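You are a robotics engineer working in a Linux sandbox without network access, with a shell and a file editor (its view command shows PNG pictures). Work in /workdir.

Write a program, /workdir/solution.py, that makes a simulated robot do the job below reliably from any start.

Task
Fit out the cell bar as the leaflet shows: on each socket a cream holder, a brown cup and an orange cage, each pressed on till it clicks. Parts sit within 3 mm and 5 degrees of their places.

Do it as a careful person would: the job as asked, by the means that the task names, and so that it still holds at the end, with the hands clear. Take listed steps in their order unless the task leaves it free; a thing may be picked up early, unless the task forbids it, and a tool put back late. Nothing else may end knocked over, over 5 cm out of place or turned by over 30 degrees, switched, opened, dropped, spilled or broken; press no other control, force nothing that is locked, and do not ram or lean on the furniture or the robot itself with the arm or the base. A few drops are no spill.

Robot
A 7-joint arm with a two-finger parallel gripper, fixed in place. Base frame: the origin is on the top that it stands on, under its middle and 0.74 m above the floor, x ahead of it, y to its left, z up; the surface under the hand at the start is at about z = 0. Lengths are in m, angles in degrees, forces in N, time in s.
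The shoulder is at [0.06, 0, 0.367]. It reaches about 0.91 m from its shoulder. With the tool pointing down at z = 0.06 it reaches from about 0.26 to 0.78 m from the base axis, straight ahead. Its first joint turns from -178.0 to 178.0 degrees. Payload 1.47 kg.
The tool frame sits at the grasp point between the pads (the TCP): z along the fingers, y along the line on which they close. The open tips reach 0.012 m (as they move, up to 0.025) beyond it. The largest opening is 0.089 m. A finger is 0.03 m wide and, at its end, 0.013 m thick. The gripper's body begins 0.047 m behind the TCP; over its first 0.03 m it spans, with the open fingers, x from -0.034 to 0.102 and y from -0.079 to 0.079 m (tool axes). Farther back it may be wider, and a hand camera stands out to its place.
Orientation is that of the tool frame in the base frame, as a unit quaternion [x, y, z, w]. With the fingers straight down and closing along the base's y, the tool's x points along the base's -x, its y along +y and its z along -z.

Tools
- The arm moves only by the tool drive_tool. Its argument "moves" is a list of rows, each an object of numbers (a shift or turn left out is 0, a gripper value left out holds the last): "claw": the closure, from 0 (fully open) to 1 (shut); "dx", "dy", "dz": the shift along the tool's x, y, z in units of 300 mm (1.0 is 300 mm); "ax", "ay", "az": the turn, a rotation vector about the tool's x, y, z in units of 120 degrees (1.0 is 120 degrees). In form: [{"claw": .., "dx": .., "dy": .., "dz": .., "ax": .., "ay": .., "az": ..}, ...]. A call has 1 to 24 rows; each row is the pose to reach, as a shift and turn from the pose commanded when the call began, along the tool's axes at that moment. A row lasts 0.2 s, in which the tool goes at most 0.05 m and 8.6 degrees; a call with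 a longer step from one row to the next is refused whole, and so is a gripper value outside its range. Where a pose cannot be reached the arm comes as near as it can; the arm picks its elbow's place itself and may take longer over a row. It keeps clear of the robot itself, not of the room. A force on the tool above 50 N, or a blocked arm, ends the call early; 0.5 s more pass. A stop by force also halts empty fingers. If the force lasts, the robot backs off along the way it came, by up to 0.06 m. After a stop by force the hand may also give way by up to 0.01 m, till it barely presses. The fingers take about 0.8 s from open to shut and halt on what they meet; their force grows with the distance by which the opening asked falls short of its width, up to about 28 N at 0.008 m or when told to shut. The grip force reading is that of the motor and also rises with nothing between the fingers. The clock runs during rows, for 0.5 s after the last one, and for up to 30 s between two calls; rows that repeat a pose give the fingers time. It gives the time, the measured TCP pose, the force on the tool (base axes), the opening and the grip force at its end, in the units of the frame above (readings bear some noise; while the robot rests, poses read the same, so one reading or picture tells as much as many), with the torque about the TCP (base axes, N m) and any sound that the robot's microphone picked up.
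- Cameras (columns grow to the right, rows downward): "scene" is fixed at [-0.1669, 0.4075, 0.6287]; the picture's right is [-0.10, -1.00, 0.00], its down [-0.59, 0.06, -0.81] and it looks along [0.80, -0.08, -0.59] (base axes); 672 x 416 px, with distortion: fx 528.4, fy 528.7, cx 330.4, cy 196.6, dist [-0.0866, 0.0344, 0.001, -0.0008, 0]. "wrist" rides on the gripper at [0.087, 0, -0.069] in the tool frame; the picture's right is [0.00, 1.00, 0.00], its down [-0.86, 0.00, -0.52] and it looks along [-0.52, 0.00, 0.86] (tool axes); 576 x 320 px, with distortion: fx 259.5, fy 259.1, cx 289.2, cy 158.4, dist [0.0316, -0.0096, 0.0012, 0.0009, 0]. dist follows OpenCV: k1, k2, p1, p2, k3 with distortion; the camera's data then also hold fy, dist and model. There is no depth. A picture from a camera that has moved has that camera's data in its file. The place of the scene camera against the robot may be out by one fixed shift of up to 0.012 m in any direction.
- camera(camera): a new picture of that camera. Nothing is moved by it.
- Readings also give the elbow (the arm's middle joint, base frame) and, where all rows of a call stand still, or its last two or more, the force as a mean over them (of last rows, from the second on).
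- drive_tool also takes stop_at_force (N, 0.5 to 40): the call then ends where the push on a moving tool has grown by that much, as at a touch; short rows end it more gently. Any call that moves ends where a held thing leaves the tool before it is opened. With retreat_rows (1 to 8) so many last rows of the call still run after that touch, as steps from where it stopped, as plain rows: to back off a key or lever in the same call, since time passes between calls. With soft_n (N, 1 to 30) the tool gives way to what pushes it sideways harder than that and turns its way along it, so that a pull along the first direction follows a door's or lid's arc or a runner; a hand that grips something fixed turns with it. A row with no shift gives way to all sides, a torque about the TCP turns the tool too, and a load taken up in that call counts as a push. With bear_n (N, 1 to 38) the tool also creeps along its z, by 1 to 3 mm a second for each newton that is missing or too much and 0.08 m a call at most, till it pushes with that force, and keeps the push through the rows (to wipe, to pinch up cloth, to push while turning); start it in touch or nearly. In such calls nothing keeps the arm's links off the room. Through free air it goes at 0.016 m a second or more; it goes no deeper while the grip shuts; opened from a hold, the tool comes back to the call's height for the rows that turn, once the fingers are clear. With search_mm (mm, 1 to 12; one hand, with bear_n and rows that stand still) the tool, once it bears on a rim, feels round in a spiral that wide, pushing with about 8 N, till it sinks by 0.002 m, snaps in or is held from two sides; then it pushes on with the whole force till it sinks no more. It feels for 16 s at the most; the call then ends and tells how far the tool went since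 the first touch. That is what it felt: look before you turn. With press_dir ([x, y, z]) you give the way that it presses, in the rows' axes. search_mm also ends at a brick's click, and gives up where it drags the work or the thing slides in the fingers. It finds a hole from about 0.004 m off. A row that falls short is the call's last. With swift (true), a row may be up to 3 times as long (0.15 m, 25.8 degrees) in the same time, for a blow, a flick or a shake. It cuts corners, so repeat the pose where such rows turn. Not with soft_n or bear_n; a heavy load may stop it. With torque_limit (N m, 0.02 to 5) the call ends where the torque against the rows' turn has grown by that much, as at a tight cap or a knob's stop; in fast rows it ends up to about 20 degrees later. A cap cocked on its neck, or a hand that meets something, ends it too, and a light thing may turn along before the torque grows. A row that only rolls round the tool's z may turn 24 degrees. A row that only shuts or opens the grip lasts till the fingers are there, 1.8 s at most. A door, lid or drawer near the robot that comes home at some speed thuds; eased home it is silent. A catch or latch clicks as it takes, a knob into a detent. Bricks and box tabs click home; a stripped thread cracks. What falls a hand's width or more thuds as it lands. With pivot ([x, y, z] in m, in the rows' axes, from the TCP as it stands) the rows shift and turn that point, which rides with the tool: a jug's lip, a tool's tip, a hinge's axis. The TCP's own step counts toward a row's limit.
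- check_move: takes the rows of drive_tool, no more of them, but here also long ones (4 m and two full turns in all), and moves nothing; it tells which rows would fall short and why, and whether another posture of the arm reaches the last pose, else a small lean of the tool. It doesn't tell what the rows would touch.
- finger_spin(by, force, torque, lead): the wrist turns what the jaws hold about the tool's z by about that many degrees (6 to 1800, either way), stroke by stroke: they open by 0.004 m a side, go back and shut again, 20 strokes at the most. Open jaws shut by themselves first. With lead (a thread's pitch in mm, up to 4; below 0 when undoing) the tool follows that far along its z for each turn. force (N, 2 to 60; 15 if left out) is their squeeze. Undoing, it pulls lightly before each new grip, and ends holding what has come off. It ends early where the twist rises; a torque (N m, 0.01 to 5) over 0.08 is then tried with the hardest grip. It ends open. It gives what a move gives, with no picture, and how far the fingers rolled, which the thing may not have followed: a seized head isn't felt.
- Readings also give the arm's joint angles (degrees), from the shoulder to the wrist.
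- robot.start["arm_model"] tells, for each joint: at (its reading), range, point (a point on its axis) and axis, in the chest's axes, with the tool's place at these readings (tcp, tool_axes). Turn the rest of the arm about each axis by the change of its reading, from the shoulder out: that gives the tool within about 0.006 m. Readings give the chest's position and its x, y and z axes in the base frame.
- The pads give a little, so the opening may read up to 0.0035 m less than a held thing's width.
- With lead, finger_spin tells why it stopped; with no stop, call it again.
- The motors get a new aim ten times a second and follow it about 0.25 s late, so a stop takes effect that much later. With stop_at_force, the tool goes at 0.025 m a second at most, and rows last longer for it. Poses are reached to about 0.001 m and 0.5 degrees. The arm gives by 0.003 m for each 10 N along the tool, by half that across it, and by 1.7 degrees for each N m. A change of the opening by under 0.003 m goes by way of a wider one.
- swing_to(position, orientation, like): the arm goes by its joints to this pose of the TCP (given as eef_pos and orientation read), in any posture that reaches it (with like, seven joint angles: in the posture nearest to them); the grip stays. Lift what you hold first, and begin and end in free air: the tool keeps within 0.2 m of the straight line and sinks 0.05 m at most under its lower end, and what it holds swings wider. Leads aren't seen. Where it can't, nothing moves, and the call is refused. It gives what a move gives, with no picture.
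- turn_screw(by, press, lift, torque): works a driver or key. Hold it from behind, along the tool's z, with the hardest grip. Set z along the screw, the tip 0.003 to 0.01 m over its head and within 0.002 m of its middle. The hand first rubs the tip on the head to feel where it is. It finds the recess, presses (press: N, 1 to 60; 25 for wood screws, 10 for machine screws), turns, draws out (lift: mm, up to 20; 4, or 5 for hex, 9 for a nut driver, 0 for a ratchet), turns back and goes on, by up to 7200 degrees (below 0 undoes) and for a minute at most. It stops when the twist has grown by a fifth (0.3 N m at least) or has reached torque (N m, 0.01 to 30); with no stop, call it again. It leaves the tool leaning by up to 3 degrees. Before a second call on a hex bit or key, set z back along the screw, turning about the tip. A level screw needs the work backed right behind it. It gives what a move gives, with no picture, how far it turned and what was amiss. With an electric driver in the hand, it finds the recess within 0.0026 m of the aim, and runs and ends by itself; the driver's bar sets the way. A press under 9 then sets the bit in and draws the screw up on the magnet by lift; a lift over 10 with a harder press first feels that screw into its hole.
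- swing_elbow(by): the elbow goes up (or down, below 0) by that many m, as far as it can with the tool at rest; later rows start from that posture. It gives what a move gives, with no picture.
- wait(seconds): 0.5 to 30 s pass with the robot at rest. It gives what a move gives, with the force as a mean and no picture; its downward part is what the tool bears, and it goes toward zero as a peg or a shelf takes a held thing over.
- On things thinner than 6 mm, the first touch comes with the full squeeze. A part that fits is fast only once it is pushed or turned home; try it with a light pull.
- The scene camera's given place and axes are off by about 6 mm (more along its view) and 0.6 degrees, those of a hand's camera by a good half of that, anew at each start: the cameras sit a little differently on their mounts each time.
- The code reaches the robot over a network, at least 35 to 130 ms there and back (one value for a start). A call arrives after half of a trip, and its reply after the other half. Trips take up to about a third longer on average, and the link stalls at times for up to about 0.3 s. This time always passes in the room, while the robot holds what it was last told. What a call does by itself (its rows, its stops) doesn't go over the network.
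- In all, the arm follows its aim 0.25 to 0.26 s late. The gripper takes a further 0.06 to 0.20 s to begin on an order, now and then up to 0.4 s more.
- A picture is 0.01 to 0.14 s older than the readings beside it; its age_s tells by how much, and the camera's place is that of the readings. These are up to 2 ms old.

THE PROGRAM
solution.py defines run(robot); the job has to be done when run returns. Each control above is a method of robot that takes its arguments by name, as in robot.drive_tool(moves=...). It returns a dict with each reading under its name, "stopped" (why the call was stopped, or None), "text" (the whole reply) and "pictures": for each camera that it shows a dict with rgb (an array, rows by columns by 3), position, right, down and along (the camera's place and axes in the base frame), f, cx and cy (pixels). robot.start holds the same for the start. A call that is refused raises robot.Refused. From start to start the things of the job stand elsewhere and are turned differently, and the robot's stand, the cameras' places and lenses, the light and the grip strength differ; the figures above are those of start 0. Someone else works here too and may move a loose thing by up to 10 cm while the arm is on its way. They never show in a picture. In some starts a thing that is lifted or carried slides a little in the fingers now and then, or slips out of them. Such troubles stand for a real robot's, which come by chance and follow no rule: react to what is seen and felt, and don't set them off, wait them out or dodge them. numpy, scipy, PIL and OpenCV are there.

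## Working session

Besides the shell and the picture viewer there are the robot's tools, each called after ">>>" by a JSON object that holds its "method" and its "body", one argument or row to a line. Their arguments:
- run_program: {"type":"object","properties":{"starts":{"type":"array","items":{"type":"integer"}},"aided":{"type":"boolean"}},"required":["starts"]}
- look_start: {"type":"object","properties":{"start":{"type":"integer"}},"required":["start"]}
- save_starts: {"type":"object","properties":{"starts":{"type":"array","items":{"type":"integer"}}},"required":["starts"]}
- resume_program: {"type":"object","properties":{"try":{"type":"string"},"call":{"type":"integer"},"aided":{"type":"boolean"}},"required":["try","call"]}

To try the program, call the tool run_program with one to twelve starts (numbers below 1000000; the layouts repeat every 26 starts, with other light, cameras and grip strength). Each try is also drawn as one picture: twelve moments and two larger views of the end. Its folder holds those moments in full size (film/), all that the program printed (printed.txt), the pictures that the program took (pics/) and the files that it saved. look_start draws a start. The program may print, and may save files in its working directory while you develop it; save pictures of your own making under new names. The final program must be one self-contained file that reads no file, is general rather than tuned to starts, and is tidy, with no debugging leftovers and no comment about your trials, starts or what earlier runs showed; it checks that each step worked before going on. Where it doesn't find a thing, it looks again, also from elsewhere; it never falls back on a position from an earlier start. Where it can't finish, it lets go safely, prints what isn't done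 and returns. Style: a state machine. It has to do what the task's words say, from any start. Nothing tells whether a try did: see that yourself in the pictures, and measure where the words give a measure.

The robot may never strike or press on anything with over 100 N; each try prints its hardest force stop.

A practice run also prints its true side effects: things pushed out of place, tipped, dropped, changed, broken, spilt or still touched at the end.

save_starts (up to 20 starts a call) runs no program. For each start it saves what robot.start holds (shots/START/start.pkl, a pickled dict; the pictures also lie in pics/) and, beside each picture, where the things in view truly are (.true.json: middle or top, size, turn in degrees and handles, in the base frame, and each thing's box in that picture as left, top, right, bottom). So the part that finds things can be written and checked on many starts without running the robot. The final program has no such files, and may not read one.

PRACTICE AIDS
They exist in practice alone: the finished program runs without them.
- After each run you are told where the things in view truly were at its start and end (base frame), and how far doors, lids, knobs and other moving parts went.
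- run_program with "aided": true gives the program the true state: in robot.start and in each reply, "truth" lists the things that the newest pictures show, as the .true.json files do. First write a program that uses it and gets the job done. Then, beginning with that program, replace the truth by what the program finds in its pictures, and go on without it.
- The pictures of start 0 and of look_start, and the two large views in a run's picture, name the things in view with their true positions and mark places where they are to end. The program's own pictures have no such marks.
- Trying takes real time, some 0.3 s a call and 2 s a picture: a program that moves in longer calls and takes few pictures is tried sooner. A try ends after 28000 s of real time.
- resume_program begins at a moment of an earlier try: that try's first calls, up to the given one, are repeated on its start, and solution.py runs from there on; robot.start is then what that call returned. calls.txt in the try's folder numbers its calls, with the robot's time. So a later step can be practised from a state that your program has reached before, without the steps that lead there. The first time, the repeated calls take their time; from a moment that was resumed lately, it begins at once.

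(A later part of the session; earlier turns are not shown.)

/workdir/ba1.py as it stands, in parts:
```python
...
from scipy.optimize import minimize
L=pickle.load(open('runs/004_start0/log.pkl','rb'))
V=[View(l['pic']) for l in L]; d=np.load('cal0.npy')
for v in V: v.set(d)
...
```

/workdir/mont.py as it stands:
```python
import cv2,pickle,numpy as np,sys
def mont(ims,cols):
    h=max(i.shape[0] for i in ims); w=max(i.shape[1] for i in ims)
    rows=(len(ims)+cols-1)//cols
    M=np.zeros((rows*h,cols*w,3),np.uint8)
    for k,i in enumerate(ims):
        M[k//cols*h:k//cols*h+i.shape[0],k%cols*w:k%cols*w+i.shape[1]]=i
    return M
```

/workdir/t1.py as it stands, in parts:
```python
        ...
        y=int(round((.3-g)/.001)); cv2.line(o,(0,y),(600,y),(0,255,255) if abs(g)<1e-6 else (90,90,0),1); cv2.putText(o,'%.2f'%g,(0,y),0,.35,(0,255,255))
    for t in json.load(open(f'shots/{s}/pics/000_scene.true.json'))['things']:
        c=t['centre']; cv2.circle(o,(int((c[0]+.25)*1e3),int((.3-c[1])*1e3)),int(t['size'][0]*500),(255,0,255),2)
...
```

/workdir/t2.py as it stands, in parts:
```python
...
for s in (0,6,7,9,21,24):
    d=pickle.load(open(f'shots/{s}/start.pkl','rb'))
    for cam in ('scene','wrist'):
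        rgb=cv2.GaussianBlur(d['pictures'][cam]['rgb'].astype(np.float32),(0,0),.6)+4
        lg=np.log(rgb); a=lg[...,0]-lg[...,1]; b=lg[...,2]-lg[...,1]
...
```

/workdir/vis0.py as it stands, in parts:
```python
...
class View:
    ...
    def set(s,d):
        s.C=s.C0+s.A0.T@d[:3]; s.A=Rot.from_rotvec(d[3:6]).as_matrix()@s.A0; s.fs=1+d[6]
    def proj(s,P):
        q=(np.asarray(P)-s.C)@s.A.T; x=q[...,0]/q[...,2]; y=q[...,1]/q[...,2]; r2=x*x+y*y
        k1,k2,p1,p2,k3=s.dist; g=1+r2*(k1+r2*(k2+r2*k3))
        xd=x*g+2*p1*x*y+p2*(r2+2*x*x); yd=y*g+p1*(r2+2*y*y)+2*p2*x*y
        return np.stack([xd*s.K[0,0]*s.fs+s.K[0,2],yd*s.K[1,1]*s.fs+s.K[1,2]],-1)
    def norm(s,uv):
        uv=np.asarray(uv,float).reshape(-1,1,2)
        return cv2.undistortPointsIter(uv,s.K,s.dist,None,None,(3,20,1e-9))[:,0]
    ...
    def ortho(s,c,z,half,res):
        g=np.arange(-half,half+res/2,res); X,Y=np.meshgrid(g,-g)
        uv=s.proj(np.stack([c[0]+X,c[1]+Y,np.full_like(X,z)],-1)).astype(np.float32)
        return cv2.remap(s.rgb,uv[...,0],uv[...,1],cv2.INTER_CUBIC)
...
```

View /workdir/v/a.png

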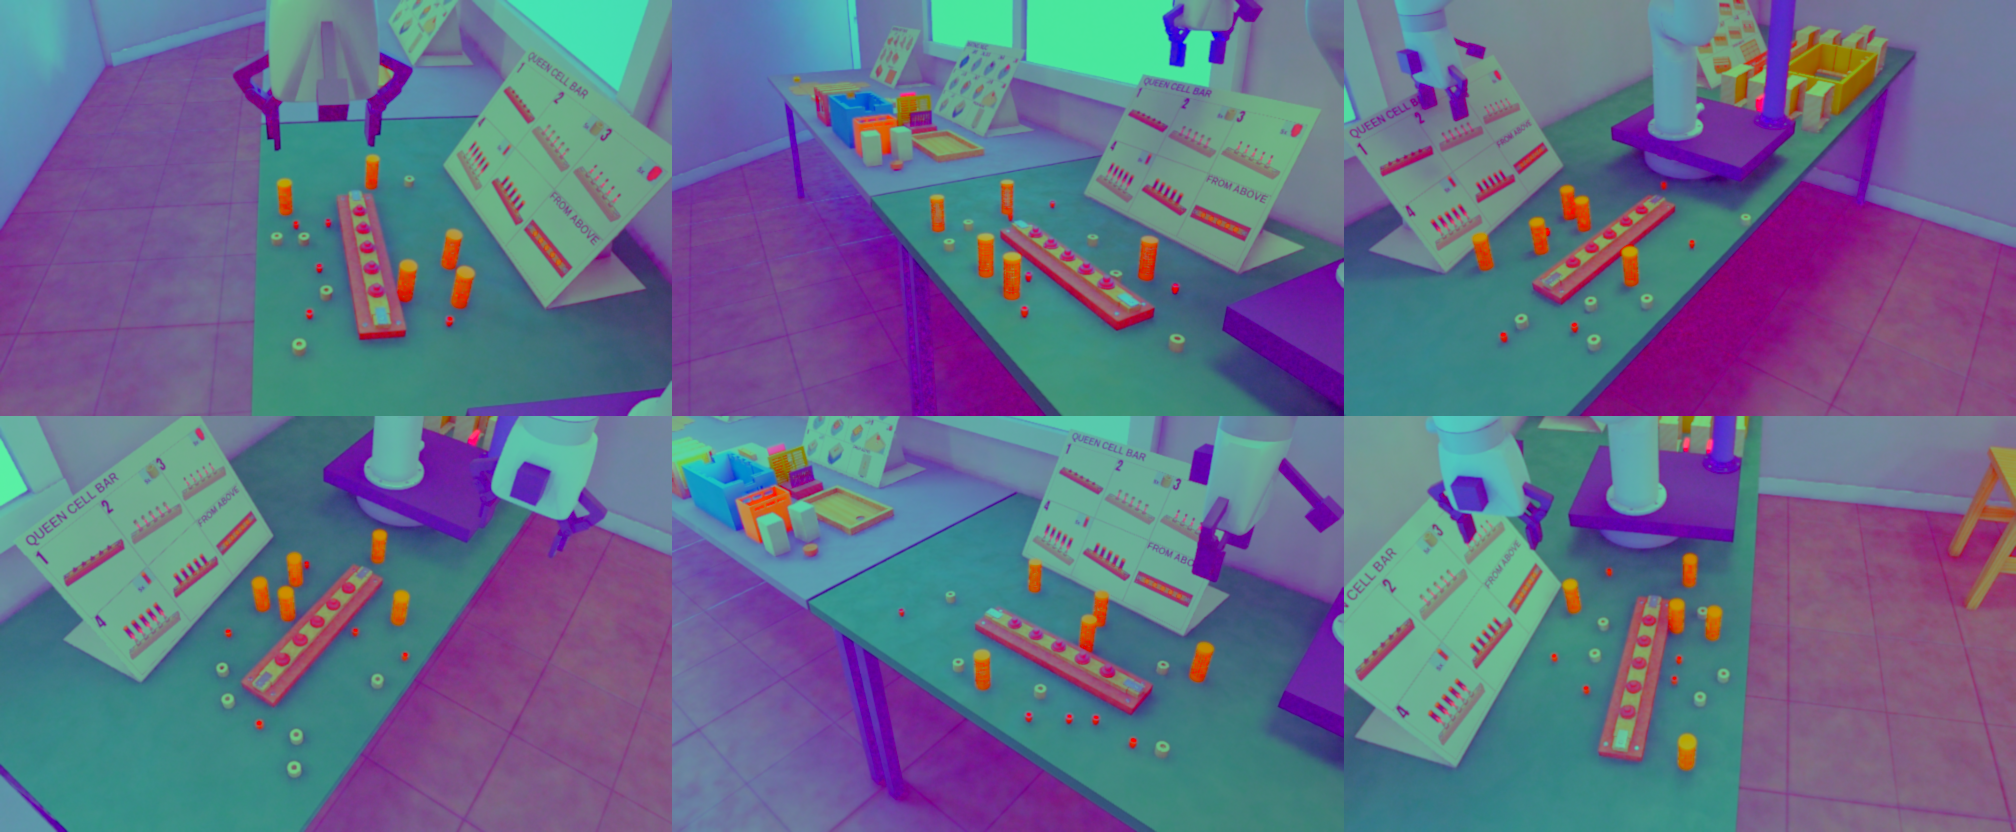

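```bash
cd /workdir; cat > t3.py <<'E'
from vis0 import *
from mont import mont
L=pickle.load(open('runs/004_start0/log.pkl','rb'))
V=[View(l['pic']) for l in L]; d=np.load('cal0.npy')
for v in V: v.set(d)
ims=[]
for z in (.016,.029):
  for k in (2,7):
    o=V[k].ortho((.49,.275),z,.18,.0002)[700:1100].clip(0,255).astype(np.uint8)[:,:,::-1].copy()
    for g in range(-170,171,10):
        x=900+g*5; cv2.line(o,(x,195),(x,205),(0,255,255),1)
        if g%50==0: cv2.putText(o,str(g),(x,190),0,.4,(0,255,255))
    for g in range(-40,41,10):
        for x in (300,1025,1500): cv2.line(o,(x-5,200+g*5),(x+5,200+g*5),(0,255,255),1)
    ims.append(o)
cv2.imwrite('v/a.png',mont(ims,1))
# leaflet corners by hand in several scene pictures
import json
for s in (3,4,5,9):
    d=pickle.load(open(f'shots/{s}/start.pkl','rb')); v=View(d['pictures']['scene'])
    Lf=[t for t in json.load(open(f'shots/{s}/pics/000_scene.true.json'))['things'] if 'leaf' in t['name']]
    if not Lf: continue
    l=Lf[0]; a=np.radians(l['yaw']); n=np.array([np.sin(a),-np.cos(a),0]); t=np.array([np.cos(a),np.sin(a),0]); c=np.array([*l['centre'][:2],0])
    print(s,[v.proj(c+t*i*.21+n*j*.0965+[0,0,z]).round() for i in(-1,1) for j,z in((1,0),(-1,.265))])
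E
python3 t3.py
```

```text
3 [array([165., 218.]), array([88., 60.]), array([324., 140.]), array([266.,   9.])]
4 [array([124., 297.]), array([  8., 138.]), array([266., 183.]), array([188.,  59.])]
5 [array([105., 291.]), array([ -1., 110.]), array([281., 183.]), array([205.,  42.])]
```

View /workdir/v/a.png

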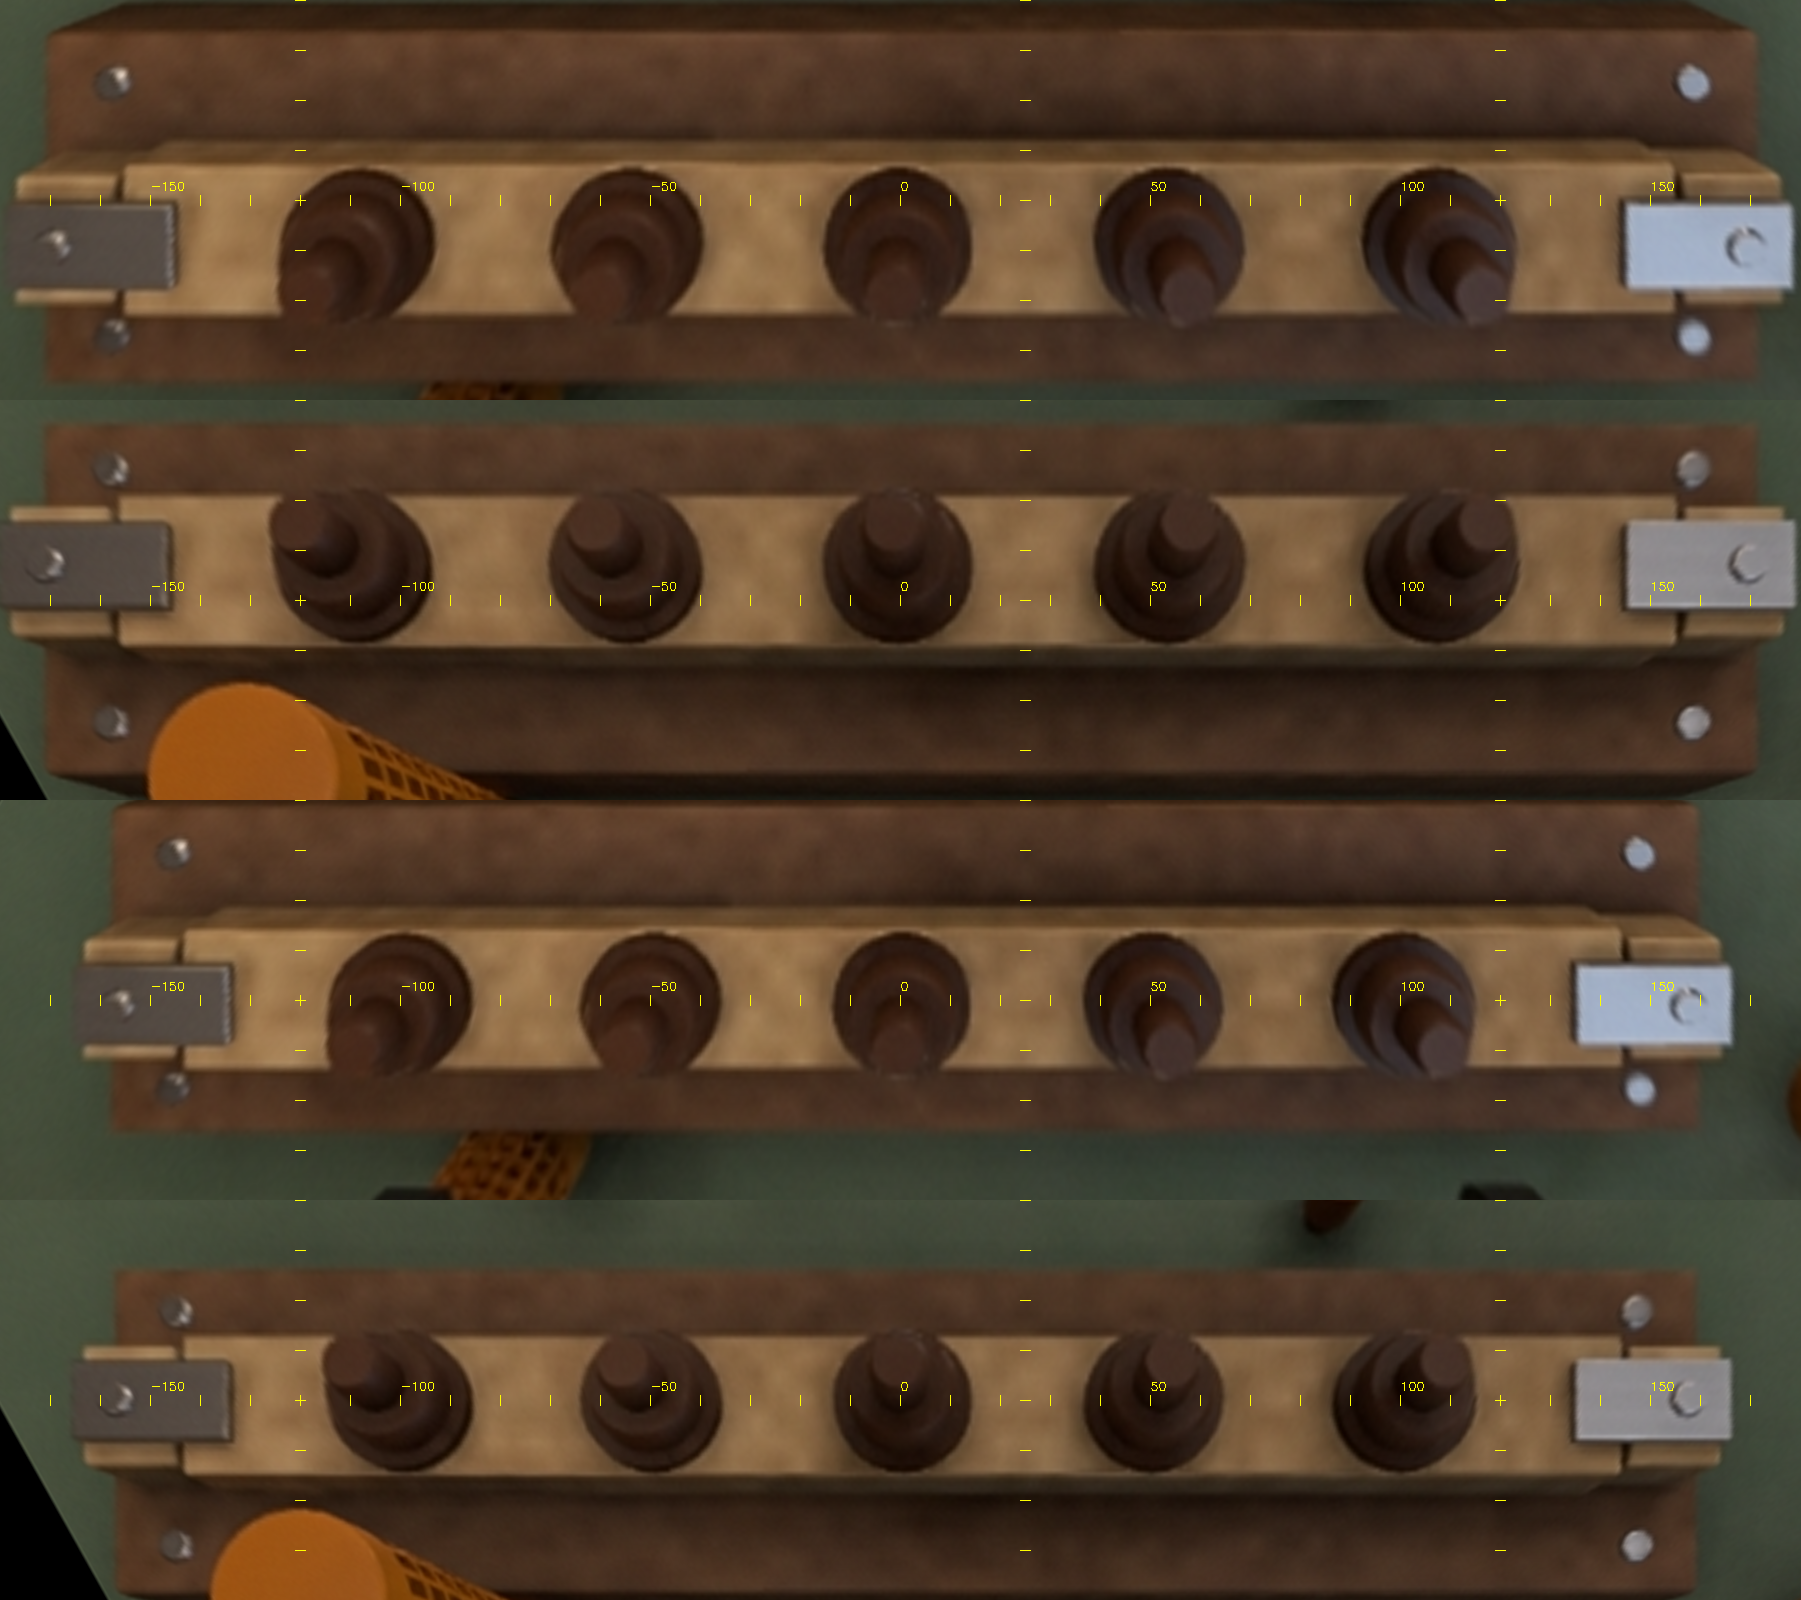

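```bash
cd /workdir; mkdir -p src; cat > src/10_head.py <<'E'
"""Fits out a queen cell bar: five holders, then five cups, then five cages.

Lengths are in metres and angles in degrees, in the robot's base frame.
"""
from dataclasses import dataclass, field

import cv2
import numpy as np
from scipy.optimize import least_squares
from scipy.spatial.transform import Rotation

UP = np.array([0.0, 0.0, 1.0])


@dataclass(frozen=True)
class Kind:
    """A sort of part: a body of revolution that stands on its foot."""
    name: str
    radius: float
    height: float
    rings: tuple      # (height, radius) of the circles that span its outline
    meets: float      # height of its foot where it first meets what it goes on
    seat: float       # height of its foot when it is home
    grip: float       # height of the fingertips over its foot


HOLDER = Kind("holder", 0.0094, 0.016, ((0, 0.0094), (0.016, 0.0094)), 0.043, 0.036, 0.004)
CUP = Kind("cup", 0.006, 0.015, ((0, 0.004), (0.0055, 0.006), (0.015, 0.006)), 0.052, 0.0465, 0.0075)
CAGE = Kind("cage", 0.0134, 0.068, ((0, 0.013), (0.068, 0.0134)), 0.0615, 0.0305, 0.044)
KINDS = (HOLDER, CUP, CAGE)

SOCKETS = 0.05 * np.arange(-2, 3)            # their places along the bar
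SOCKET_RINGS = ((0.028, 0.0135), (0.0305, 0.0135), (0.036, 0.010), (0.043, 0.005))
BOARD = (0.17, 0.035, 0.016)                 # half length, half width, top
STRIP = (0.144, 0.014, 0.028)
CLAMPS = (0.166, 0.014, 0.034)
LEAFLET = (0.21, 0.195, 0.265)               # half width, depth, top
LEAFLET_LEAN = np.radians(30)
STAND = ((-0.14, -0.13, 0.0), (0.14, 0.21, 0.10))
FULL_GAP = 0.089


def heading(angle):
    """The level unit vector at this angle from the base's x."""
    a = np.radians(angle)
    return np.stack([np.cos(a), np.sin(a), np.zeros_like(a)], -1)


def bearing(vector):
    return np.degrees(np.arctan2(vector[..., 1], vector[..., 0]))


def wrap(angle):
    return (angle + 180) % 360 - 180


def at_height(point, z):
    return np.array([point[0], point[1], z], float)


def apart(a, b):
    """The level distance between two points."""
    return float(np.hypot(a[0] - b[0], a[1] - b[1]))


@dataclass
class Frame:
    """A place and a turn on the table."""
    origin: np.ndarray
    angle: float

    @property
    def axes(self):
        return np.array([heading(self.angle), heading(self.angle + 90), UP])

    def to_base(self, points):
        return np.asarray(points, float) @ self.axes + self.origin

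    def to_local(self, points):
        return (np.asarray(points, float) - self.origin) @ self.axes.T
E
cat > src/20_view.py <<'E'


# ---------------------------------------------------------------- pictures

class View:
    """A picture with its camera. Colours are log ratios against the green table."""

    def __init__(self, picture, mount=None):
        self.rgb = np.asarray(picture["rgb"], np.float32)
        self.size = np.array(self.rgb.shape[1::-1])
        self.focal = np.array([picture["f"], picture.get("fy", picture["f"])], float)
        self.centre = np.array([picture["cx"], picture["cy"]], float)
        self.lens = np.array(picture.get("dist", np.zeros(5)), float)
        self.given_eye = np.array(picture["position"], float)
        u, _, vt = np.linalg.svd([picture["right"], picture["down"], picture["along"]])
        self.given_axes = u @ vt
        self.remount(np.zeros(6) if mount is None else mount)

        logs = np.log(cv2.GaussianBlur(self.rgb, (0, 0), 0.6) + 4)
        red, blue = logs[..., 0] - logs[..., 1], logs[..., 2] - logs[..., 1]
        green = (red + blue < -0.2) & (red < 0) & (blue < 0) & (self.rgb[..., 1] > 30)
        if green.sum() < 500:
            green[:] = True
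        self.red = red - np.median(red[green])
        self.blue = blue - np.median(blue[green])
        self.light = logs[..., 1] - np.median(logs[..., 1][green])
        self.table = (self.red < 0.12) & (self.red + self.blue < 0.16) & (self.blue > -0.2)

    def remount(self, mount):
        """Corrects the camera's pose by a shift and a turn along its own axes."""
        self.eye = self.given_eye + mount[:3] @ self.given_axes
        self.axes = Rotation.from_rotvec(mount[3:]).as_matrix() @ self.given_axes

    def project(self, points):
        local = (np.asarray(points) - self.eye) @ self.axes.T
        depth = np.maximum(local[..., 2], 1e-4)
        x, y = np.clip(local[..., 0] / depth, -1.7, 1.7), np.clip(local[..., 1] / depth, -1.7, 1.7)
        k1, k2, p1, p2, k3 = self.lens
        r2 = x * x + y * y
        gain = 1 + r2 * (k1 + r2 * (k2 + r2 * k3))
        bent = np.stack([x * gain + 2 * p1 * x * y + p2 * (r2 + 2 * x * x),
                         y * gain + 2 * p2 * x * y + p1 * (r2 + 2 * y * y)], -1)
        return bent * self.focal + self.centre

    def onto_plane(self, pixels, z):
        """The points at height z that these pixels show."""
        matrix = np.array([[self.focal[0], 0, self.centre[0]], [0, self.focal[1], self.centre[1]], [0, 0, 1]])
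        flat = cv2.undistortPoints(np.asarray(pixels, float).reshape(-1, 1, 2), matrix, self.lens)[:, 0]
        rays = np.c_[flat, np.ones(len(flat))] @ self.axes
        return self.eye + rays * ((z - self.eye[2]) / np.minimum(rays[:, 2], -1e-3))[:, None]

    def inside(self, pixels, margin=0):
        return np.all((pixels >= margin) & (pixels <= self.size - 1 - margin), axis=-1)

    def sample(self, image, points, smooth=False):
        """The image's values at a grid of points; nan outside the picture."""
        pixels = self.project(points).astype(np.float32)
        grid = pixels.reshape(-1, pixels.shape[-2], 2)
        values = cv2.remap(np.asarray(image, np.float32), grid, None,
                           cv2.INTER_CUBIC if smooth else cv2.INTER_LINEAR, borderMode=cv2.BORDER_REPLICATE)
        return np.where(self.inside(pixels), values.reshape(pixels.shape[:-1]), np.nan)

    def pixel_size(self, point):
        return float((np.asarray(point) - self.eye) @ self.axes[2]) / self.focal[0]

    def wood(self):
        return (self.red > 0.27) & (self.blue > -0.42)

    def paper(self):
        return (self.red > 0.12) & (self.red < 0.36) & (np.abs(self.blue) < 0.13) & (self.light > -0.5)


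def plane_grid(frame, half_x, half_y, step, z):
    x = step * np.arange(-round(half_x / step), round(half_x / step) + 1)
    y = step * np.arange(-round(half_y / step), round(half_y / step) + 1)
    return frame.to_base(np.stack(np.broadcast_arrays(x[None, :], y[:, None], z), -1))


def best_fit(grid, patches, angles):
    """Lays a pattern on maps of a grid; gives the best (score, Frame).

    Each patch is (map, weight, rectangles), a rectangle being (x0, x1, y0, y1).
    """
    step = np.linalg.norm(grid[0, 1] - grid[0, 0])
    grid_angle = bearing(grid[0, 1] - grid[0, 0])
    reach = max(np.hypot(max(-r[0], r[1]), max(-r[2], r[3])) for _, _, rs in patches for r in rs)
    span = plane_grid(Frame(np.zeros(3), 0.0), reach, reach, step, 0.0)
    best = (-np.inf, None)
    for angle in angles:
        x, y, _ = np.moveaxis(Frame(np.zeros(3), angle - grid_angle).to_local(span), -1, 0)
        score = 0
        for values, weight, rectangles in patches:
            kernel = np.any([(x >= a) & (x <= b) & (y >= c) & (y <= d) for a, b, c, d in rectangles], axis=0)
            score = score + weight * cv2.filter2D(np.nan_to_num(values).astype(np.float32), -1,
                                                  kernel / kernel.sum(), borderType=cv2.BORDER_CONSTANT)
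        peak = np.unravel_index(np.argmax(score), score.shape)
        if score[peak] > best[0]:
            best = (float(score[peak]), Frame(at_height(grid[peak], 0), float(angle)))
    return best


def spot_bar(view):
    """The bar's rough place: a long brown board with table all round it."""
    grid = plane_grid(Frame(np.array([0.2, 0.0, 0.0]), 0.0), 0.7, 0.85, 0.005, BOARD[2])
    wood, table = view.sample(view.wood(), grid), view.sample(view.table, grid)
    length, width, _ = BOARD
    body = [(-length, length, -width, width)]
    around = [(-length, length, width + 0.02, width + 0.04), (-length, length, -width - 0.04, -width - 0.02)]
    ends = [(length + 0.005, length + 0.035, -width, width), (-length - 0.035, -length - 0.005, -width, width)]
    score, frame = best_fit(grid, [(wood, 0.55, body), (table, 0.3, around), (table, 0.15, ends)],
                            np.arange(0, 180, 3))
    return frame if score > 0.72 else None


def spot_leaflet(views, bar):
    """The leaflet's foot: a straight edge with table before it and paper behind (+y)."""
    grid = plane_grid(bar, 0.45, 0.5, 0.005, 0.0)
    table = np.max([np.nan_to_num(v.sample(v.table, grid)) for v in views], axis=0)
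    paper = np.max([np.nan_to_num(v.sample(v.paper(), grid)) for v in views], axis=0) * (1 - table)
    half = LEAFLET[0]
    sides = [(half, half + 0.04, 0, 0.025), (-half - 0.04, -half, 0, 0.025)]
    patches = [(paper, 0.55, [(-half, half, 0, 0.04)]), (table, 0.35, [(-half, half, -0.03, 0)]), (table, 0.1, sides)]
    _, frame = best_fit(grid, patches, np.arange(0, 360, 4))
    score, frame = best_fit(grid, patches, frame.angle + np.arange(-3, 4))
    return frame if score > 0.6 else None
E
cat > src/30_arm.py <<'E'


# ---------------------------------------------------------------- the arm's shape and reach

def tool_axes(yaw, tilt):
    """Fingers down, the camera towards `yaw`, leaning by `tilt` (above 0 the camera is on top)."""
    yaw, tilt = np.broadcast_arrays(np.asarray(yaw, float), np.radians(tilt))
    out, sin, cos = heading(yaw), np.sin(tilt)[..., None], np.cos(tilt)[..., None]
    return np.stack([out * cos + UP * sin, heading(yaw - 90), out * sin - UP * cos], -1)


def tip_reach(gap):
    """How far the fingertips stand beyond the TCP at this opening."""
    return np.sqrt(0.055 ** 2 - (gap / 2 - 0.009) ** 2) - 0.0305


def box_skin(low, high, step):
    ticks = [np.linspace(a, b, max(2, int(np.ceil((b - a) / step)) + 1)) for a, b in zip(low, high)]
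    points = np.stack(np.meshgrid(*ticks, indexing="ij"), -1).reshape(-1, 3)
    return points[np.any(np.isclose(points, low) | np.isclose(points, high), axis=1)]


def finger_points(gap):
    """Points on the two fingers, in the tool's frame."""
    points = []
    for back in (0, 0.008, 0.018, 0.028, 0.038, 0.048, 0.06):
        thick, wide = min(0.013 + 0.52 * max(back - 0.018, 0), 0.035), 0.0155 if back < 0.04 else 0.02
        points += [(x, side * (gap / 2 + y), tip_reach(gap) - back) for side in (-1, 1)
                   for x in np.linspace(-wide, wide, 5) for y in np.linspace(0, thick, 3)]
    return np.array(points)


PALM = np.vstack([box_skin((-0.036, -0.055, -0.22), (0.036, 0.055, -0.047), 0.022),    # housing
                  box_skin((-0.012, -0.085, -0.10), (0.012, 0.085, -0.047), 0.018),    # knuckles
                  box_skin((-0.062, -0.02, -0.14), (-0.036, 0.02, -0.09), 0.02),       # box at the back
                  box_skin((0.068, -0.017, -0.105), (0.108, 0.017, -0.058), 0.014)])   # camera


class Linkage:
    """The arm's joints, worked on many postures at once."""

    def __init__(self, start):
        model, chest = start["arm_model"], np.array(start["chest position"])
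        self.given = np.radians(model["at"])
        self.limits = np.radians(np.array(model["range"]) + [3, -3])
        self.points = np.array(model["point"]) + chest
        self.axes = np.array(model["axis"]) / np.linalg.norm(model["axis"], axis=1, keepdims=True)
        self.tcp = np.array(model["tcp"]) + chest
        self.tool = np.array(model["tool_axes"]).T
        self.shoulder = self.points[1]

    def forward(self, joints):
        """TCP, tool axes, joint points and joint axes for postures in radians."""
        turn, shift = np.tile(np.eye(3), (len(joints), 1, 1)), np.zeros((len(joints), 3))
        points, axes = [], []
        for point, axis, angle in zip(self.points, self.axes, (joints - self.given).T):
            points.append(turn @ point + shift)
            axes.append(turn @ axis)
            turn = turn @ Rotation.from_rotvec(angle[:, None] * axis).as_matrix()
            shift = points[-1] - turn @ point
        return turn @ self.tcp + shift, turn @ self.tool, np.stack(points, 1), np.stack(axes, 1)

    def solve(self, positions, axes, seeds=None):
        """Elbow-up postures for tool poses, and which poses are in reach."""
        if seeds is None:
            around = bearing(positions - 0.25 * axes[:, :, 2] - self.shoulder)
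            seeds = np.tile([0.0, 25, 0, 115, 0, 40, 0], (len(positions), 1))
            seeds[:, 0], seeds[:, 6] = around, wrap(around - bearing(axes[:, :, 1]) - 90)
            seeds = np.radians(seeds)
        joints = np.clip(seeds, *self.limits.T)
        straight = np.array([0, 0, 4e-5, 0, 2e-6, 0, 0])
        for _ in range(30):
            tcp, tool, points, hinges = self.forward(joints)
            miss = np.c_[positions - tcp, 0.2 * Rotation.from_matrix(axes @ tool.transpose(0, 2, 1)).as_rotvec()]
            slopes = np.concatenate([np.cross(hinges, tcp[:, None] - points), 0.2 * hinges], axis=2)
            normal = slopes @ slopes.transpose(0, 2, 1) + np.diag(straight + 1e-4)
            step = np.linalg.solve(normal, slopes @ miss[..., None] - (straight * joints)[..., None])[..., 0]
            step /= np.maximum(1, np.abs(step).max(axis=1, keepdims=True) / 0.35)
            joints = np.clip(joints + step, *self.limits.T)
            if np.abs(step).max() < 1e-3:
                break
        span = np.linalg.norm(points[:, 5] - self.shoulder, axis=1)
        return joints, (np.linalg.norm(miss, axis=1) < 0.001) & (span < 0.642) & (span > 0.145)

    def forearm(self, joints):
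        """Centres of the balls that cover the wrist and the forearm."""
        _, _, points, _ = self.forward(joints)
        share = np.linspace(0, 1, 6)[None, :, None]
        return np.concatenate([points[:, 6:7], points[:, 5:6] * (1 - share) + points[:, 3:4] * share], axis=1)
E
cat > lib.py <<'E'
import glob
def build(upto='99'):
    return ''.join(open(f).read() for f in sorted(glob.glob('/workdir/src/*.py')) if f.split('/')[-1][:2]<=upto)
open('/workdir/_sol.py','w').write(build())
from _sol import *
import pickle,json,time,sys,os
from mont import mont
np.set_printoptions(precision=4, suppress=True, linewidth=170)
E
cat > t4.py <<'E'
from lib import *
d=pickle.load(open('shots/0/start.pkl','rb')); lk=Linkage(d)
L=pickle.load(open('runs/004_start0/log.pkl','rb'))
q=np.radians([l['j'] for l in L]); tcp,tool,_,_=lk.forward(q)
print(np.round((tcp-[l['p'] for l in L])*1e3,1).T)
t=time.time(); yaw=np.arange(0,360,5.); j,ok=lk.solve(np.tile([.45,.29,.03],(72,1)),tool_axes(yaw,20)); print(time.time()-t,ok.sum(),np.degrees(j[::9]).round(1))
print(tool_axes(180,0),len(PALM))
ims=[]
for s in range(26):
    d=pickle.load(open(f'shots/{s}/start.pkl','rb')); v=View(d['pictures']['scene']); t=time.time()
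    b=spot_bar(v); t1=time.time()-t; lf=spot_leaflet([v],b) if b else None
    Lf=[t for c in ('scene','wrist') for t in json.load(open(f'shots/{s}/pics/000_{c}.true.json'))['things'] if 'leaf' in t['name']]
    msg=''
    if Lf and lf:
        l=Lf[0]; F=Frame(np.array([*l['centre'][:2],0]),l['yaw']); msg=(F.to_local(lf.origin)+[0,.0965,0]).round(3),wrap(lf.angle-l['yaw'])
    print(s,b and (b.origin.round(3),b.angle),lf and b.to_local(lf.origin).round(3),msg,round(t1,2),round(time.time()-t,2))
E
python3 t4.py
```

```text
[[ 0.6  0.2 -0.1 -0.3  0.2 -0.2 -0.6 -0.4 -0.2]
 [ 0.4  0.1 -0.1  0.1  0.1  0.2  0.8 -0.1 -0.2]
 [ 0.9  0.1 -0.1 -0.3  0.1 -0.1  0.2 -0.4  0.1]]
0.09480404853820801 67 [[  65.3   39.7  -24.4  134.1   -7.1   -4.9   55. ]
 [  29.4   37.3    4.6  136.9   -6.   -13.7   -6.4]
 [  27.2   36.5    9.4  125.7   58.5   12.8 -112.6]
 [  29.    39.5    2.2  116.2   33.4   34.1 -133.6]
 [  32.    44.3    0.8  104.8   13.5   48.7 -157.9]
 [  39.8   46.    -2.4  101.2   -0.9   52.8  172. ]
 [  42.9   42.7   -1.2  108.6  -20.2   44.2  148.4]
 [  44.1   37.9   -3.2  120.4  -42.8   27.1  125.9]]
[[-1.  0. -0.]
 [ 0.  1.  0.]
 [ 0.  0. -1.]] 402
0 (array([0.495, 0.28 , 0.   ]), 3.0) [ 0.065 -0.24   0.   ]  2.02 3.69
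1 (array([0.465, 0.285, 0.   ]), 0.0) [-0.12 -0.22  0.  ] (array([ 0.031, -0.011,  0.   ]), -1.0) 2.03 3.74
2 (array([ 0.34, -0.03,  0.  ]), 0.0) [ 0.065 -0.215  0.   ] (array([0.006, 0.008, 0.   ]), 1.0) 1.95 3.21
3 (array([ 0.245, -0.45 ,  0.   ]), 93.0) [0.045 0.235 0.   ] (array([-0.009, -0.015,  0.   ]), 0.0) 1.54 3.13
4 (array([0.475, 0.285, 0.   ]), 0.0) [ 0.045 -0.25   0.   ] (array([ 0.016, -0.006,  0.   ]), -1.0) 1.85 3.34
5 (array([0.385, 0.055, 0.   ]), 0.0) [ 0.03 -0.24  0.  ] (array([-0.012,  0.03 ,  0.   ]), 1.0) 1.88 3.61
6 (array([0.435, 0.22 , 0.   ]), 0.0) [ 0.075 -0.25   0.   ] (array([-0.007,  0.014,  0.   ]), 0.0) 1.94 3.6
7 (array([0.4  , 0.085, 0.   ]), 0.0) [ 0.025 -0.25   0.   ] (array([-0.008, -0.006,  0.   ]), 0.0) 1.79 3.4
8 (array([0.375, 0.27 , 0.   ]), 177.0) [-0.02  0.24  0.  ] (array([0.021, 0.012, 0.   ]), 0.0) 1.48 2.77
9 (array([0.455, 0.075, 0.   ]), 0.0) [ 0.045 -0.21   0.   ]  1.88 3.56
10 (array([0.44 , 0.065, 0.   ]), 0.0) [-0.11 -0.24  0.  ] (array([0.008, 0.016, 0.   ]), 1.0) 1.34 2.55
11 (array([ 0.46, -0.08,  0.  ]), 3.0) [-0.075 -0.23   0.   ]  1.59 2.83
12 (array([0.45 , 0.085, 0.   ]), 0.0) [-0.055 -0.235  0.   ]  1.35 2.5
13 (array([0.445, 0.03 , 0.   ]), 0.0) [ 0.025 -0.21   0.   ]  1.44 2.66
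14 (array([0.44, 0.11, 0.  ]), 0.0) [ 0.015 -0.235  0.   ] (array([0.  , 0.02, 0.  ]), 1.0) 1.37 2.73
15 (array([0.39 , 0.025, 0.   ]), 0.0) [ 0.01 -0.24  0.  ]  1.86 3.18
16 (array([ 0.34, -0.07,  0.  ]), 0.0) [-0.015 -0.235  0.   ]  1.3 2.6
17 (array([ 0.4 , -0.02,  0.  ]), 0.0) [ 0.055 -0.245  0.   ] (array([-0.008, -0.003,  0.   ]), -1.0) 1.57 2.76
18 (array([ 0.435, -0.035,  0.   ]), 0.0) [-0.04 -0.24  0.  ] (array([0.007, 0.016, 0.   ]), 0.0) 1.42 2.71
19 (array([0.145, 0.53 , 0.   ]), 45.0) [ 0.04 -0.24  0.  ] (array([ 0.01 , -0.003,  0.   ]), -1.0) 1.33 2.8
20 (array([ 0.46 , -0.015,  0.   ]), 0.0) [-0.025 -0.245  0.   ] (array([-0.008, -0.01 ,  0.   ]), -2.0) 1.95 3.51
21 (array([0.5 , 0.26, 0.  ]), 0.0) [ 0.08 -0.23  0.  ]  1.85 3.42
22 (array([ 0.44, -0.07,  0.  ]), 0.0) [ 0.065 -0.245  0.   ]  1.43 2.64
23 (array([0.39, 0.03, 0.  ]), 0.0) [ 0.025 -0.255  0.   ] (array([0.002, 0.003, 0.   ]), 0.0) 1.39 2.53
24 (array([0.45, 0.08, 0.  ]), 0.0) [ 0.015 -0.23   0.   ] (array([-0.007, -0.002,  0.   ]), -1.0) 1.25 2.36
25 (array([0.435, 0.025, 0.   ]), 0.0) [ 0.095 -0.225  0.   ]  1.27 2.37
```

```bash
cd /workdir; cat > src/40_world.py <<'E'


# ---------------------------------------------------------------- what stands on the table

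@dataclass(eq=False)
class Part:
    """A loose part: the middle of its axis, and the way from its foot to its top."""
    kind: Kind
    centre: np.ndarray
    axis: np.ndarray = field(default_factory=UP.copy)

    @property
    def upright(self):
        return self.axis[2] > 0.9

    def outline(self, count=16):
        """Points round its rings, one row a ring."""
        across = np.cross(self.axis, [0.6, 0.8, 0] if abs(self.axis[2]) > 0.7 else UP)
        across /= np.linalg.norm(across)
        ring = heading(np.arange(count) * 360 / count)[:, :2] @ [across, np.cross(self.axis, across)]
        return np.array([self.centre + (h - self.kind.height / 2) * self.axis + r * ring for h, r in self.kind.rings])

    def distance(self, points):
        return rod_distance(points, self.centre, self.axis, self.kind.radius, self.kind.height / 2)


def standing(kind, foot):
    return Part(kind, np.asarray(foot, float) + UP * kind.height / 2)


def rod_distance(points, centre, axis, radius, half_length):
    offset = points - centre
    along = offset @ axis
    across = np.sqrt(np.maximum(np.einsum("...i,...i", offset, offset) - along ** 2, 0))
    return np.maximum(across - radius, np.abs(along) - half_length)


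def box_distance(points, low, high):
    outside = np.maximum(np.asarray(low) - points, points - np.asarray(high))
    return np.maximum(np.maximum(outside[..., 0], outside[..., 1]), outside[..., 2])


class World:
    """The bar, the leaflet and the parts as last seen."""

    def __init__(self):
        self.bar = None
        self.leaflet = None
        self.leaflet_doubt = 0.03
        self.parts = []
        self.fitted = [0] * len(SOCKETS)      # how many parts each socket carries

    def socket(self, index):
        return self.bar.to_base([SOCKETS[index], 0, 0])

    def fixed_distance(self, points):
        """From the robot's stand, its column and the leaflet."""
        gaps = [box_distance(points, *STAND), rod_distance(points, np.array([0.06, 0, 0.27]), UP, 0.052, 0.17)]
        if self.leaflet:
            x, y, z = np.moveaxis(self.leaflet.to_local(points), -1, 0)
            face = z * np.sin(LEAFLET_LEAN) - y * np.cos(LEAFLET_LEAN)
            gaps.append(np.max([face, np.abs(x) - LEAFLET[0], y - LEAFLET[1], z - LEAFLET[2]], axis=0)
                        - self.leaflet_doubt)
        return np.min(gaps, axis=0)

    def distance(self, points, skip=None):
        """From everything but the table; `skip` is a part or a socket's index to leave out."""
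        gaps = self.fixed_distance(points)
        low = points[..., 2] < 0.14
        points, near = points[low], gaps[low]
        rods = [(p.centre, p.axis, p.kind.radius, p.kind.height / 2) for p in self.parts if p is not skip]
        if self.bar:
            local = self.bar.to_local(points)
            for length, width, top in (BOARD, CLAMPS[:2] + STRIP[2:]):
                near = np.minimum(near, box_distance(local, (-length, -width, -1), (length, width, top)))
            near = np.minimum(near, box_distance(np.abs(local), (STRIP[0] - 0.012, -1, -1), CLAMPS))
            for index, count in enumerate(self.fitted):
                top = KINDS[count - 1].seat + KINDS[count - 1].height if count else SOCKET_RINGS[-1][0]
                if not (isinstance(skip, int) and skip == index):
                    rods.append((self.socket(index), UP, CAGE.radius if count == 3 else 0.011, top))
        for centre, axis, radius, half_length in rods if len(points) else ():
            if np.all(centre[:2] > points[:, :2].min(0) - 0.06) and np.all(centre[:2] < points[:, :2].max(0) + 0.06):
                near = np.minimum(near, rod_distance(points, centre, axis, radius, half_length))
        gaps[low] = near
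        return gaps
E
cat > src/50_hand.py <<'E'


# ---------------------------------------------------------------- moving the hand

class Trouble(Exception):
    """A step did not work out."""


@dataclass
class Pose:
    position: np.ndarray
    axes: np.ndarray
    joints: np.ndarray = None


class Hand:
    """Drives the robot and keeps track of the measured and the commanded pose."""

    def __init__(self, robot, world):
        self.robot, self.world = robot, world
        self.linkage = Linkage(robot.start)
        self.read(robot.start)
        self.aim = self.pose
        self.mount = np.zeros(6)
        self.load = None                      # the held part, in the tool's frame
        wrist = robot.start["pictures"]["wrist"]
        self.eye = (np.array(wrist["position"]) - self.pose.position) @ self.pose.axes
        self.gaze = np.array(wrist["along"]) @ self.pose.axes

    def read(self, reply):
        self.pose = Pose(np.array(reply["eef_pos"], float), Rotation.from_quat(reply["orientation"]).as_matrix(),
                         np.radians(reply["joint angles"]))
        self.gap = reply["finger_gap"]
        self.reply = reply
        return reply

    def look(self):
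        return View(self.robot.camera(camera="wrist")["pictures"]["wrist"], self.mount)

    def drive(self, rows, **options):
        try:
            return self.read(self.robot.drive_tool(moves=rows, **options))
        except self.robot.Refused as refusal:
            raise Trouble(f"a move was refused: {refusal}") from None

    def set_gap(self, gap):
        return self.drive([{"claw": float(np.clip(1 - gap / FULL_GAP, 0, 1))}])

    def line(self, position, step=0.04, **options):
        """A straight move that keeps the hand's turn; False if it was stopped on the way."""
        shift = (position - self.aim.position) @ self.aim.axes
        count = int(np.clip(np.ceil(np.linalg.norm(shift) / step), 1, 23))
        rows = [dict(zip(("dx", "dy", "dz"), (shift * min(k / count, 1) / 0.3).tolist())) for k in range(1, count + 2)]
        stopped = self.drive(rows, **options)["stopped"]
        self.aim = Pose(self.pose.position if stopped else np.array(position), self.aim.axes)
        return not stopped

    def swing(self, pose):
        try:
            self.read(self.robot.swing_to(position=pose.position.tolist(),
                                          orientation=Rotation.from_matrix(pose.axes).as_quat().tolist(),
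                                          like=np.degrees(pose.joints).tolist()))
        except self.robot.Refused as refusal:
            raise Trouble(f"a swing was refused: {refusal}") from None
        if self.reply["stopped"]:
            self.aim = self.pose
            raise Trouble(f"a swing was stopped: {self.reply['stopped']}")
        self.aim = pose

    def room(self, positions, axes, gap, load=None, skip=None, joints=None):
        """The least distance of the hand, its load and the forearm from things, for each pose."""
        fingers = finger_points(gap)
        body = np.vstack([PALM, fingers] + ([] if load is None else list(load.outline(8))))
        points = positions[:, None] + body @ axes.transpose(0, 2, 1)
        room = np.minimum(self.world.distance(points, skip).min(axis=1), points[:, :len(PALM), 2].min(axis=1))
        if joints is not None:
            balls = self.linkage.forearm(joints)
            room = np.minimum(room, np.minimum(self.world.distance(balls), balls[..., 2]).min(axis=1) - 0.05)
        return room

    def swing_room(self, start, end):
        """The least room on a swing between two postures; near its ends less is asked."""
        share = np.linspace(0, 1, 4 + int(np.degrees(np.abs(end - start) * [1, 1, 1, 1, 0.5, 0.5, 0.3]).max() / 2))
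        joints = start + share[:, None] * (end - start)
        positions, axes, _, _ = self.linkage.forward(joints)
        room = self.room(positions, axes, self.gap, self.load, joints=joints)
        lowest = positions[:, 2].min() - min(positions[0, 2], positions[-1, 2])
        return -1.0 if lowest < -0.04 else float(np.min(room[1:-1] - np.minimum(0.012, min(room[0], room[-1]) - 0.003)))

    def travel(self, goal):
        """Swings to a pose, by way of a higher one if the direct way is not clear."""
        here = self.pose
        if self.swing_room(here.joints, goal.joints) < 0:
            self.swing(self.way_round(here, goal))
        self.swing(goal)

    def way_round(self, here, goal):
        yaws = bearing(self.linkage.forward(np.linspace(here.joints, goal.joints, 3))[1][:, :, 1]) + 90
        places = [here.position, (here.position + goal.position) / 2, goal.position, self.world.bar.origin]
        options = [(at_height(place, z), yaw) for z in (0.15, 0.2, 0.26, 0.33) for place in places for yaw in yaws]
        positions, axes = np.array([o[0] for o in options]), tool_axes([o[1] for o in options], 0)
        joints, reached = self.linkage.solve(positions, axes)
        for k in np.flatnonzero(reached & (self.room(positions, axes, self.gap, self.load, joints=joints) > 0.015)):
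            if self.swing_room(here.joints, joints[k]) >= 0 and self.swing_room(joints[k], goal.joints) >= 0:
                return Pose(positions[k], axes[k], joints[k])
        raise Trouble("no clear way for the arm")

    def vantage(self, target, distance, yaw, spread=40):
        """A free pose from which the camera looks at `target`, turned about as `yaw` asks."""
        turns, tilts = (a.ravel() for a in np.meshgrid(np.arange(-spread, spread + 1, 10), (20, 10, 30, 0, 40, -10)))
        axes = tool_axes(yaw + turns, tilts)
        positions = target - axes @ (self.eye + distance * self.gaze)
        joints, reached = self.linkage.solve(positions, axes)
        free = reached & (self.room(positions, axes, self.gap, self.load, joints=joints) > 0.02)
        if not free.any():
            return None
        cost = np.abs(turns) + 1.5 * np.abs(tilts - 20) + 0.3 * np.degrees(np.abs(joints[:, 2]) + 0.3 * np.abs(joints[:, 4]))
        best = np.argmin(np.where(free, cost, np.inf))
        return Pose(positions[best], axes[best], joints[best])
E
cat > exp/rec.py <<'E'


import pickle as _pickle, time as _time
class _Recorder:
    def __init__(self, robot):
        self._r = robot; self.start = robot.start; self.Refused = robot.Refused; self.log = [('start', {}, robot.start)]
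    def __getattr__(self, name):
        f = getattr(self._r, name)
        def call(**kw):
            try:
                rep = f(**kw)
            except self.Refused as e:
                self.log.append((name, kw, {'refused': str(e)})); raise
            self.log.append((name, kw, rep)); return rep
        return call
_run = run
def run(robot):
    rec = _Recorder(robot); t = _time.time()
    try:
        _run(rec)
    finally:
        _pickle.dump(rec.log, open('log.pkl', 'wb')); print('real %.0f s cpu %.0f s' % (_time.time() - t, _time.process_time()))
E
cat > exp/e5.py <<'E'


def run(robot):
    w = World(); h = Hand(robot, w)
    v = View(robot.start['pictures']['scene'])
    w.bar = spot_bar(v); w.leaflet = spot_leaflet([v], w.bar)
    h.line(at_height(h.pose.position, max(h.pose.position[2], .34)))
    out = bearing(w.bar.origin - h.linkage.shoulder); ax = w.bar.angle if abs(wrap(w.bar.angle - out)) < 90 else w.bar.angle + 180
    sgn = 1 if h.pose.joints[6] < 0 else -1
    views = [(0, .42, sgn * a) for a in (160, 90, 0, -90)] + [(-.1, .24, -90 * sgn), (.1, .24, -90 * sgn), (.1, .24, 90 * sgn), (-.1, .24, 90 * sgn)]
    for s, d, yaw in views:
        p = h.vantage(w.bar.origin + heading(ax) * s, d, ax + yaw)
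        if p is None: print('no vantage', s, d, yaw); continue
        try: h.travel(p)
        except Trouble as e: print(e); continue
        dj = np.abs(np.degrees(h.pose.joints - p.joints)).max()
        if dj > 3: print('posture', np.degrees(p.joints).round(), np.degrees(h.pose.joints).round())
        h.look()
E
cat src/*.py exp/e5.py exp/rec.py > solution.py
```

```text
(no output)
```

>>> {"method": "run_program", "body": {
  "starts": [7,21],
  "aided": true
}}

```text
start 7: the program ran to its end; ended at 28 s after 17 calls; force stops 0; side effects: none; picture: runs/007_start7/film.png
truly, at the start (base frame, m): cup holder middle [0.629, 0.089, 0.008], turned -30.0 degrees; cell cup middle [0.431, -0.054, 0.008], turned -35.0 degrees; queen cage middle [0.445, 0.17, 0.034], turned -166.0 degrees; cup holder middle [0.595, 0.215, 0.008], turned -54.0 degrees; cell cup middle [0.669, 0.092, 0.008], turned -100.0 degrees; queen cage middle [0.372, -0.01, 0.034], turned -177.0 degrees; cup holder middle [0.477, 0.228, 0.008], turned -175.0 degrees; cell cup middle [0.589, 0.169, 0.008], turned 86.0 degrees; queen cage middle [0.473, -0.028, 0.034], turned -122.0 degrees; cup holder middle [0.175, 0.252, 0.008], turned 149.0 degrees; cell cup middle [0.304, 0.205, 0.008], turned -118.0 degrees; queen cage middle [0.565, -0.079, 0.034], turned -105.0 degrees; cup holder middle [0.535, 0.154, 0.008], turned -173.0 degrees; cell cup middle [0.16, 0.036, 0.008], turned 10.0 degrees; queen cage middle [0.358, -0.063, 0.034], turned 159.0 degrees; cell bar leaflet middle [0.442, -0.266, 0.133], turned -166.0 degrees
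truly, at the end (base frame, m): cup holder middle [0.629, 0.089, 0.008], turned -30.0 degrees; cell cup middle [0.431, -0.054, 0.008], turned -35.0 degrees; queen cage middle [0.445, 0.17, 0.034], turned -166.0 degrees; cup holder middle [0.595, 0.215, 0.008], turned -54.0 degrees; cell cup middle [0.669, 0.092, 0.008], turned -100.0 degrees; queen cage middle [0.372, -0.01, 0.034], turned -177.0 degrees; cup holder middle [0.477, 0.228, 0.008], turned -175.0 degrees; cell cup middle [0.589, 0.169, 0.008], turned 86.0 degrees; queen cage middle [0.473, -0.028, 0.034], turned -122.0 degrees; cup holder middle [0.175, 0.252, 0.008], turned 149.0 degrees; cell cup middle [0.304, 0.205, 0.008], turned -118.0 degrees; queen cage middle [0.565, -0.079, 0.034], turned -105.0 degrees; cup holder middle [0.535, 0.154, 0.008], turned -173.0 degrees; cell cup middle [0.16, 0.036, 0.008], turned 10.0 degrees; queen cage middle [0.358, -0.063, 0.034], turned 159.0 degrees; cell bar leaflet middle [0.442, -0.266, 0.133], turned -166.0 degrees
posture [ 32.  -9.   0. 162. -26.  41. 144.] [ 29.  -9.   3. 162. -26.  40. 144.]
real 35 s cpu 6 s

start 21: the program ran to its end; ended at 29 s after 17 calls; force stops 0; side effects: none; picture: runs/007_start21/film.png
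truly, at the start (base frame, m): cup holder middle [0.764, 0.27, 0.008], turned -140.0 degrees; cell cup middle [0.801, 0.37, 0.008], turned 21.0 degrees; queen cage middle [0.277, 0.157, 0.034], turned -43.0 degrees; cup holder middle [0.248, 0.346, 0.008], turned 43.0 degrees; cell cup middle [0.356, 0.36, 0.008], turned 116.0 degrees; queen cage middle [0.657, 0.127, 0.034], turned 19.0 degrees; cup holder middle [0.608, 0.407, 0.008], turned 74.0 degrees; cell cup middle [0.44, 0.423, 0.008], turned -64.0 degrees; queen cage middle [0.549, 0.409, 0.034], turned 13.0 degrees; cup holder middle [0.331, 0.183, 0.008], turned -94.0 degrees; cell cup middle [0.288, 0.363, 0.008], turned 128.0 degrees; queen cage middle [0.467, 0.218, 0.034], turned -148.0 degrees; cup holder middle [0.46, 0.366, 0.008], turned -44.0 degrees; cell cup middle [0.389, 0.385, 0.008], turned -88.0 degrees; queen cage middle [0.491, 0.138, 0.034], turned 155.0 degrees
truly, at the end (base frame, m): cup holder middle [0.764, 0.27, 0.008], turned -140.0 degrees; cell cup middle [0.801, 0.37, 0.008], turned 21.0 degrees; queen cage middle [0.277, 0.157, 0.034], turned -43.0 degrees; cup holder middle [0.248, 0.346, 0.008], turned 43.0 degrees; cell cup middle [0.356, 0.36, 0.008], turned 116.0 degrees; queen cage middle [0.657, 0.127, 0.034], turned 19.0 degrees; cup holder middle [0.608, 0.407, 0.008], turned 74.0 degrees; cell cup middle [0.44, 0.423, 0.008], turned -64.0 degrees; queen cage middle [0.549, 0.409, 0.034], turned 13.0 degrees; cup holder middle [0.331, 0.183, 0.008], turned -94.0 degrees; cell cup middle [0.288, 0.363, 0.008], turned 128.0 degrees; queen cage middle [0.467, 0.218, 0.034], turned -148.0 degrees; cup holder middle [0.46, 0.366, 0.008], turned -44.0 degrees;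 cell cup middle [0.389, 0.385, 0.008], turned -88.0 degrees; queen cage middle [0.491, 0.138, 0.034], turned 155.0 degrees; cell bar leaflet middle [0.545, -0.04, 0.133], turned 175.0 degrees
posture [  33.    9.    1.  144.   48.   22. -101.] [  29.    9.    5.  145.   48.   22. -100.]
real 35 s cpu 6 s
```

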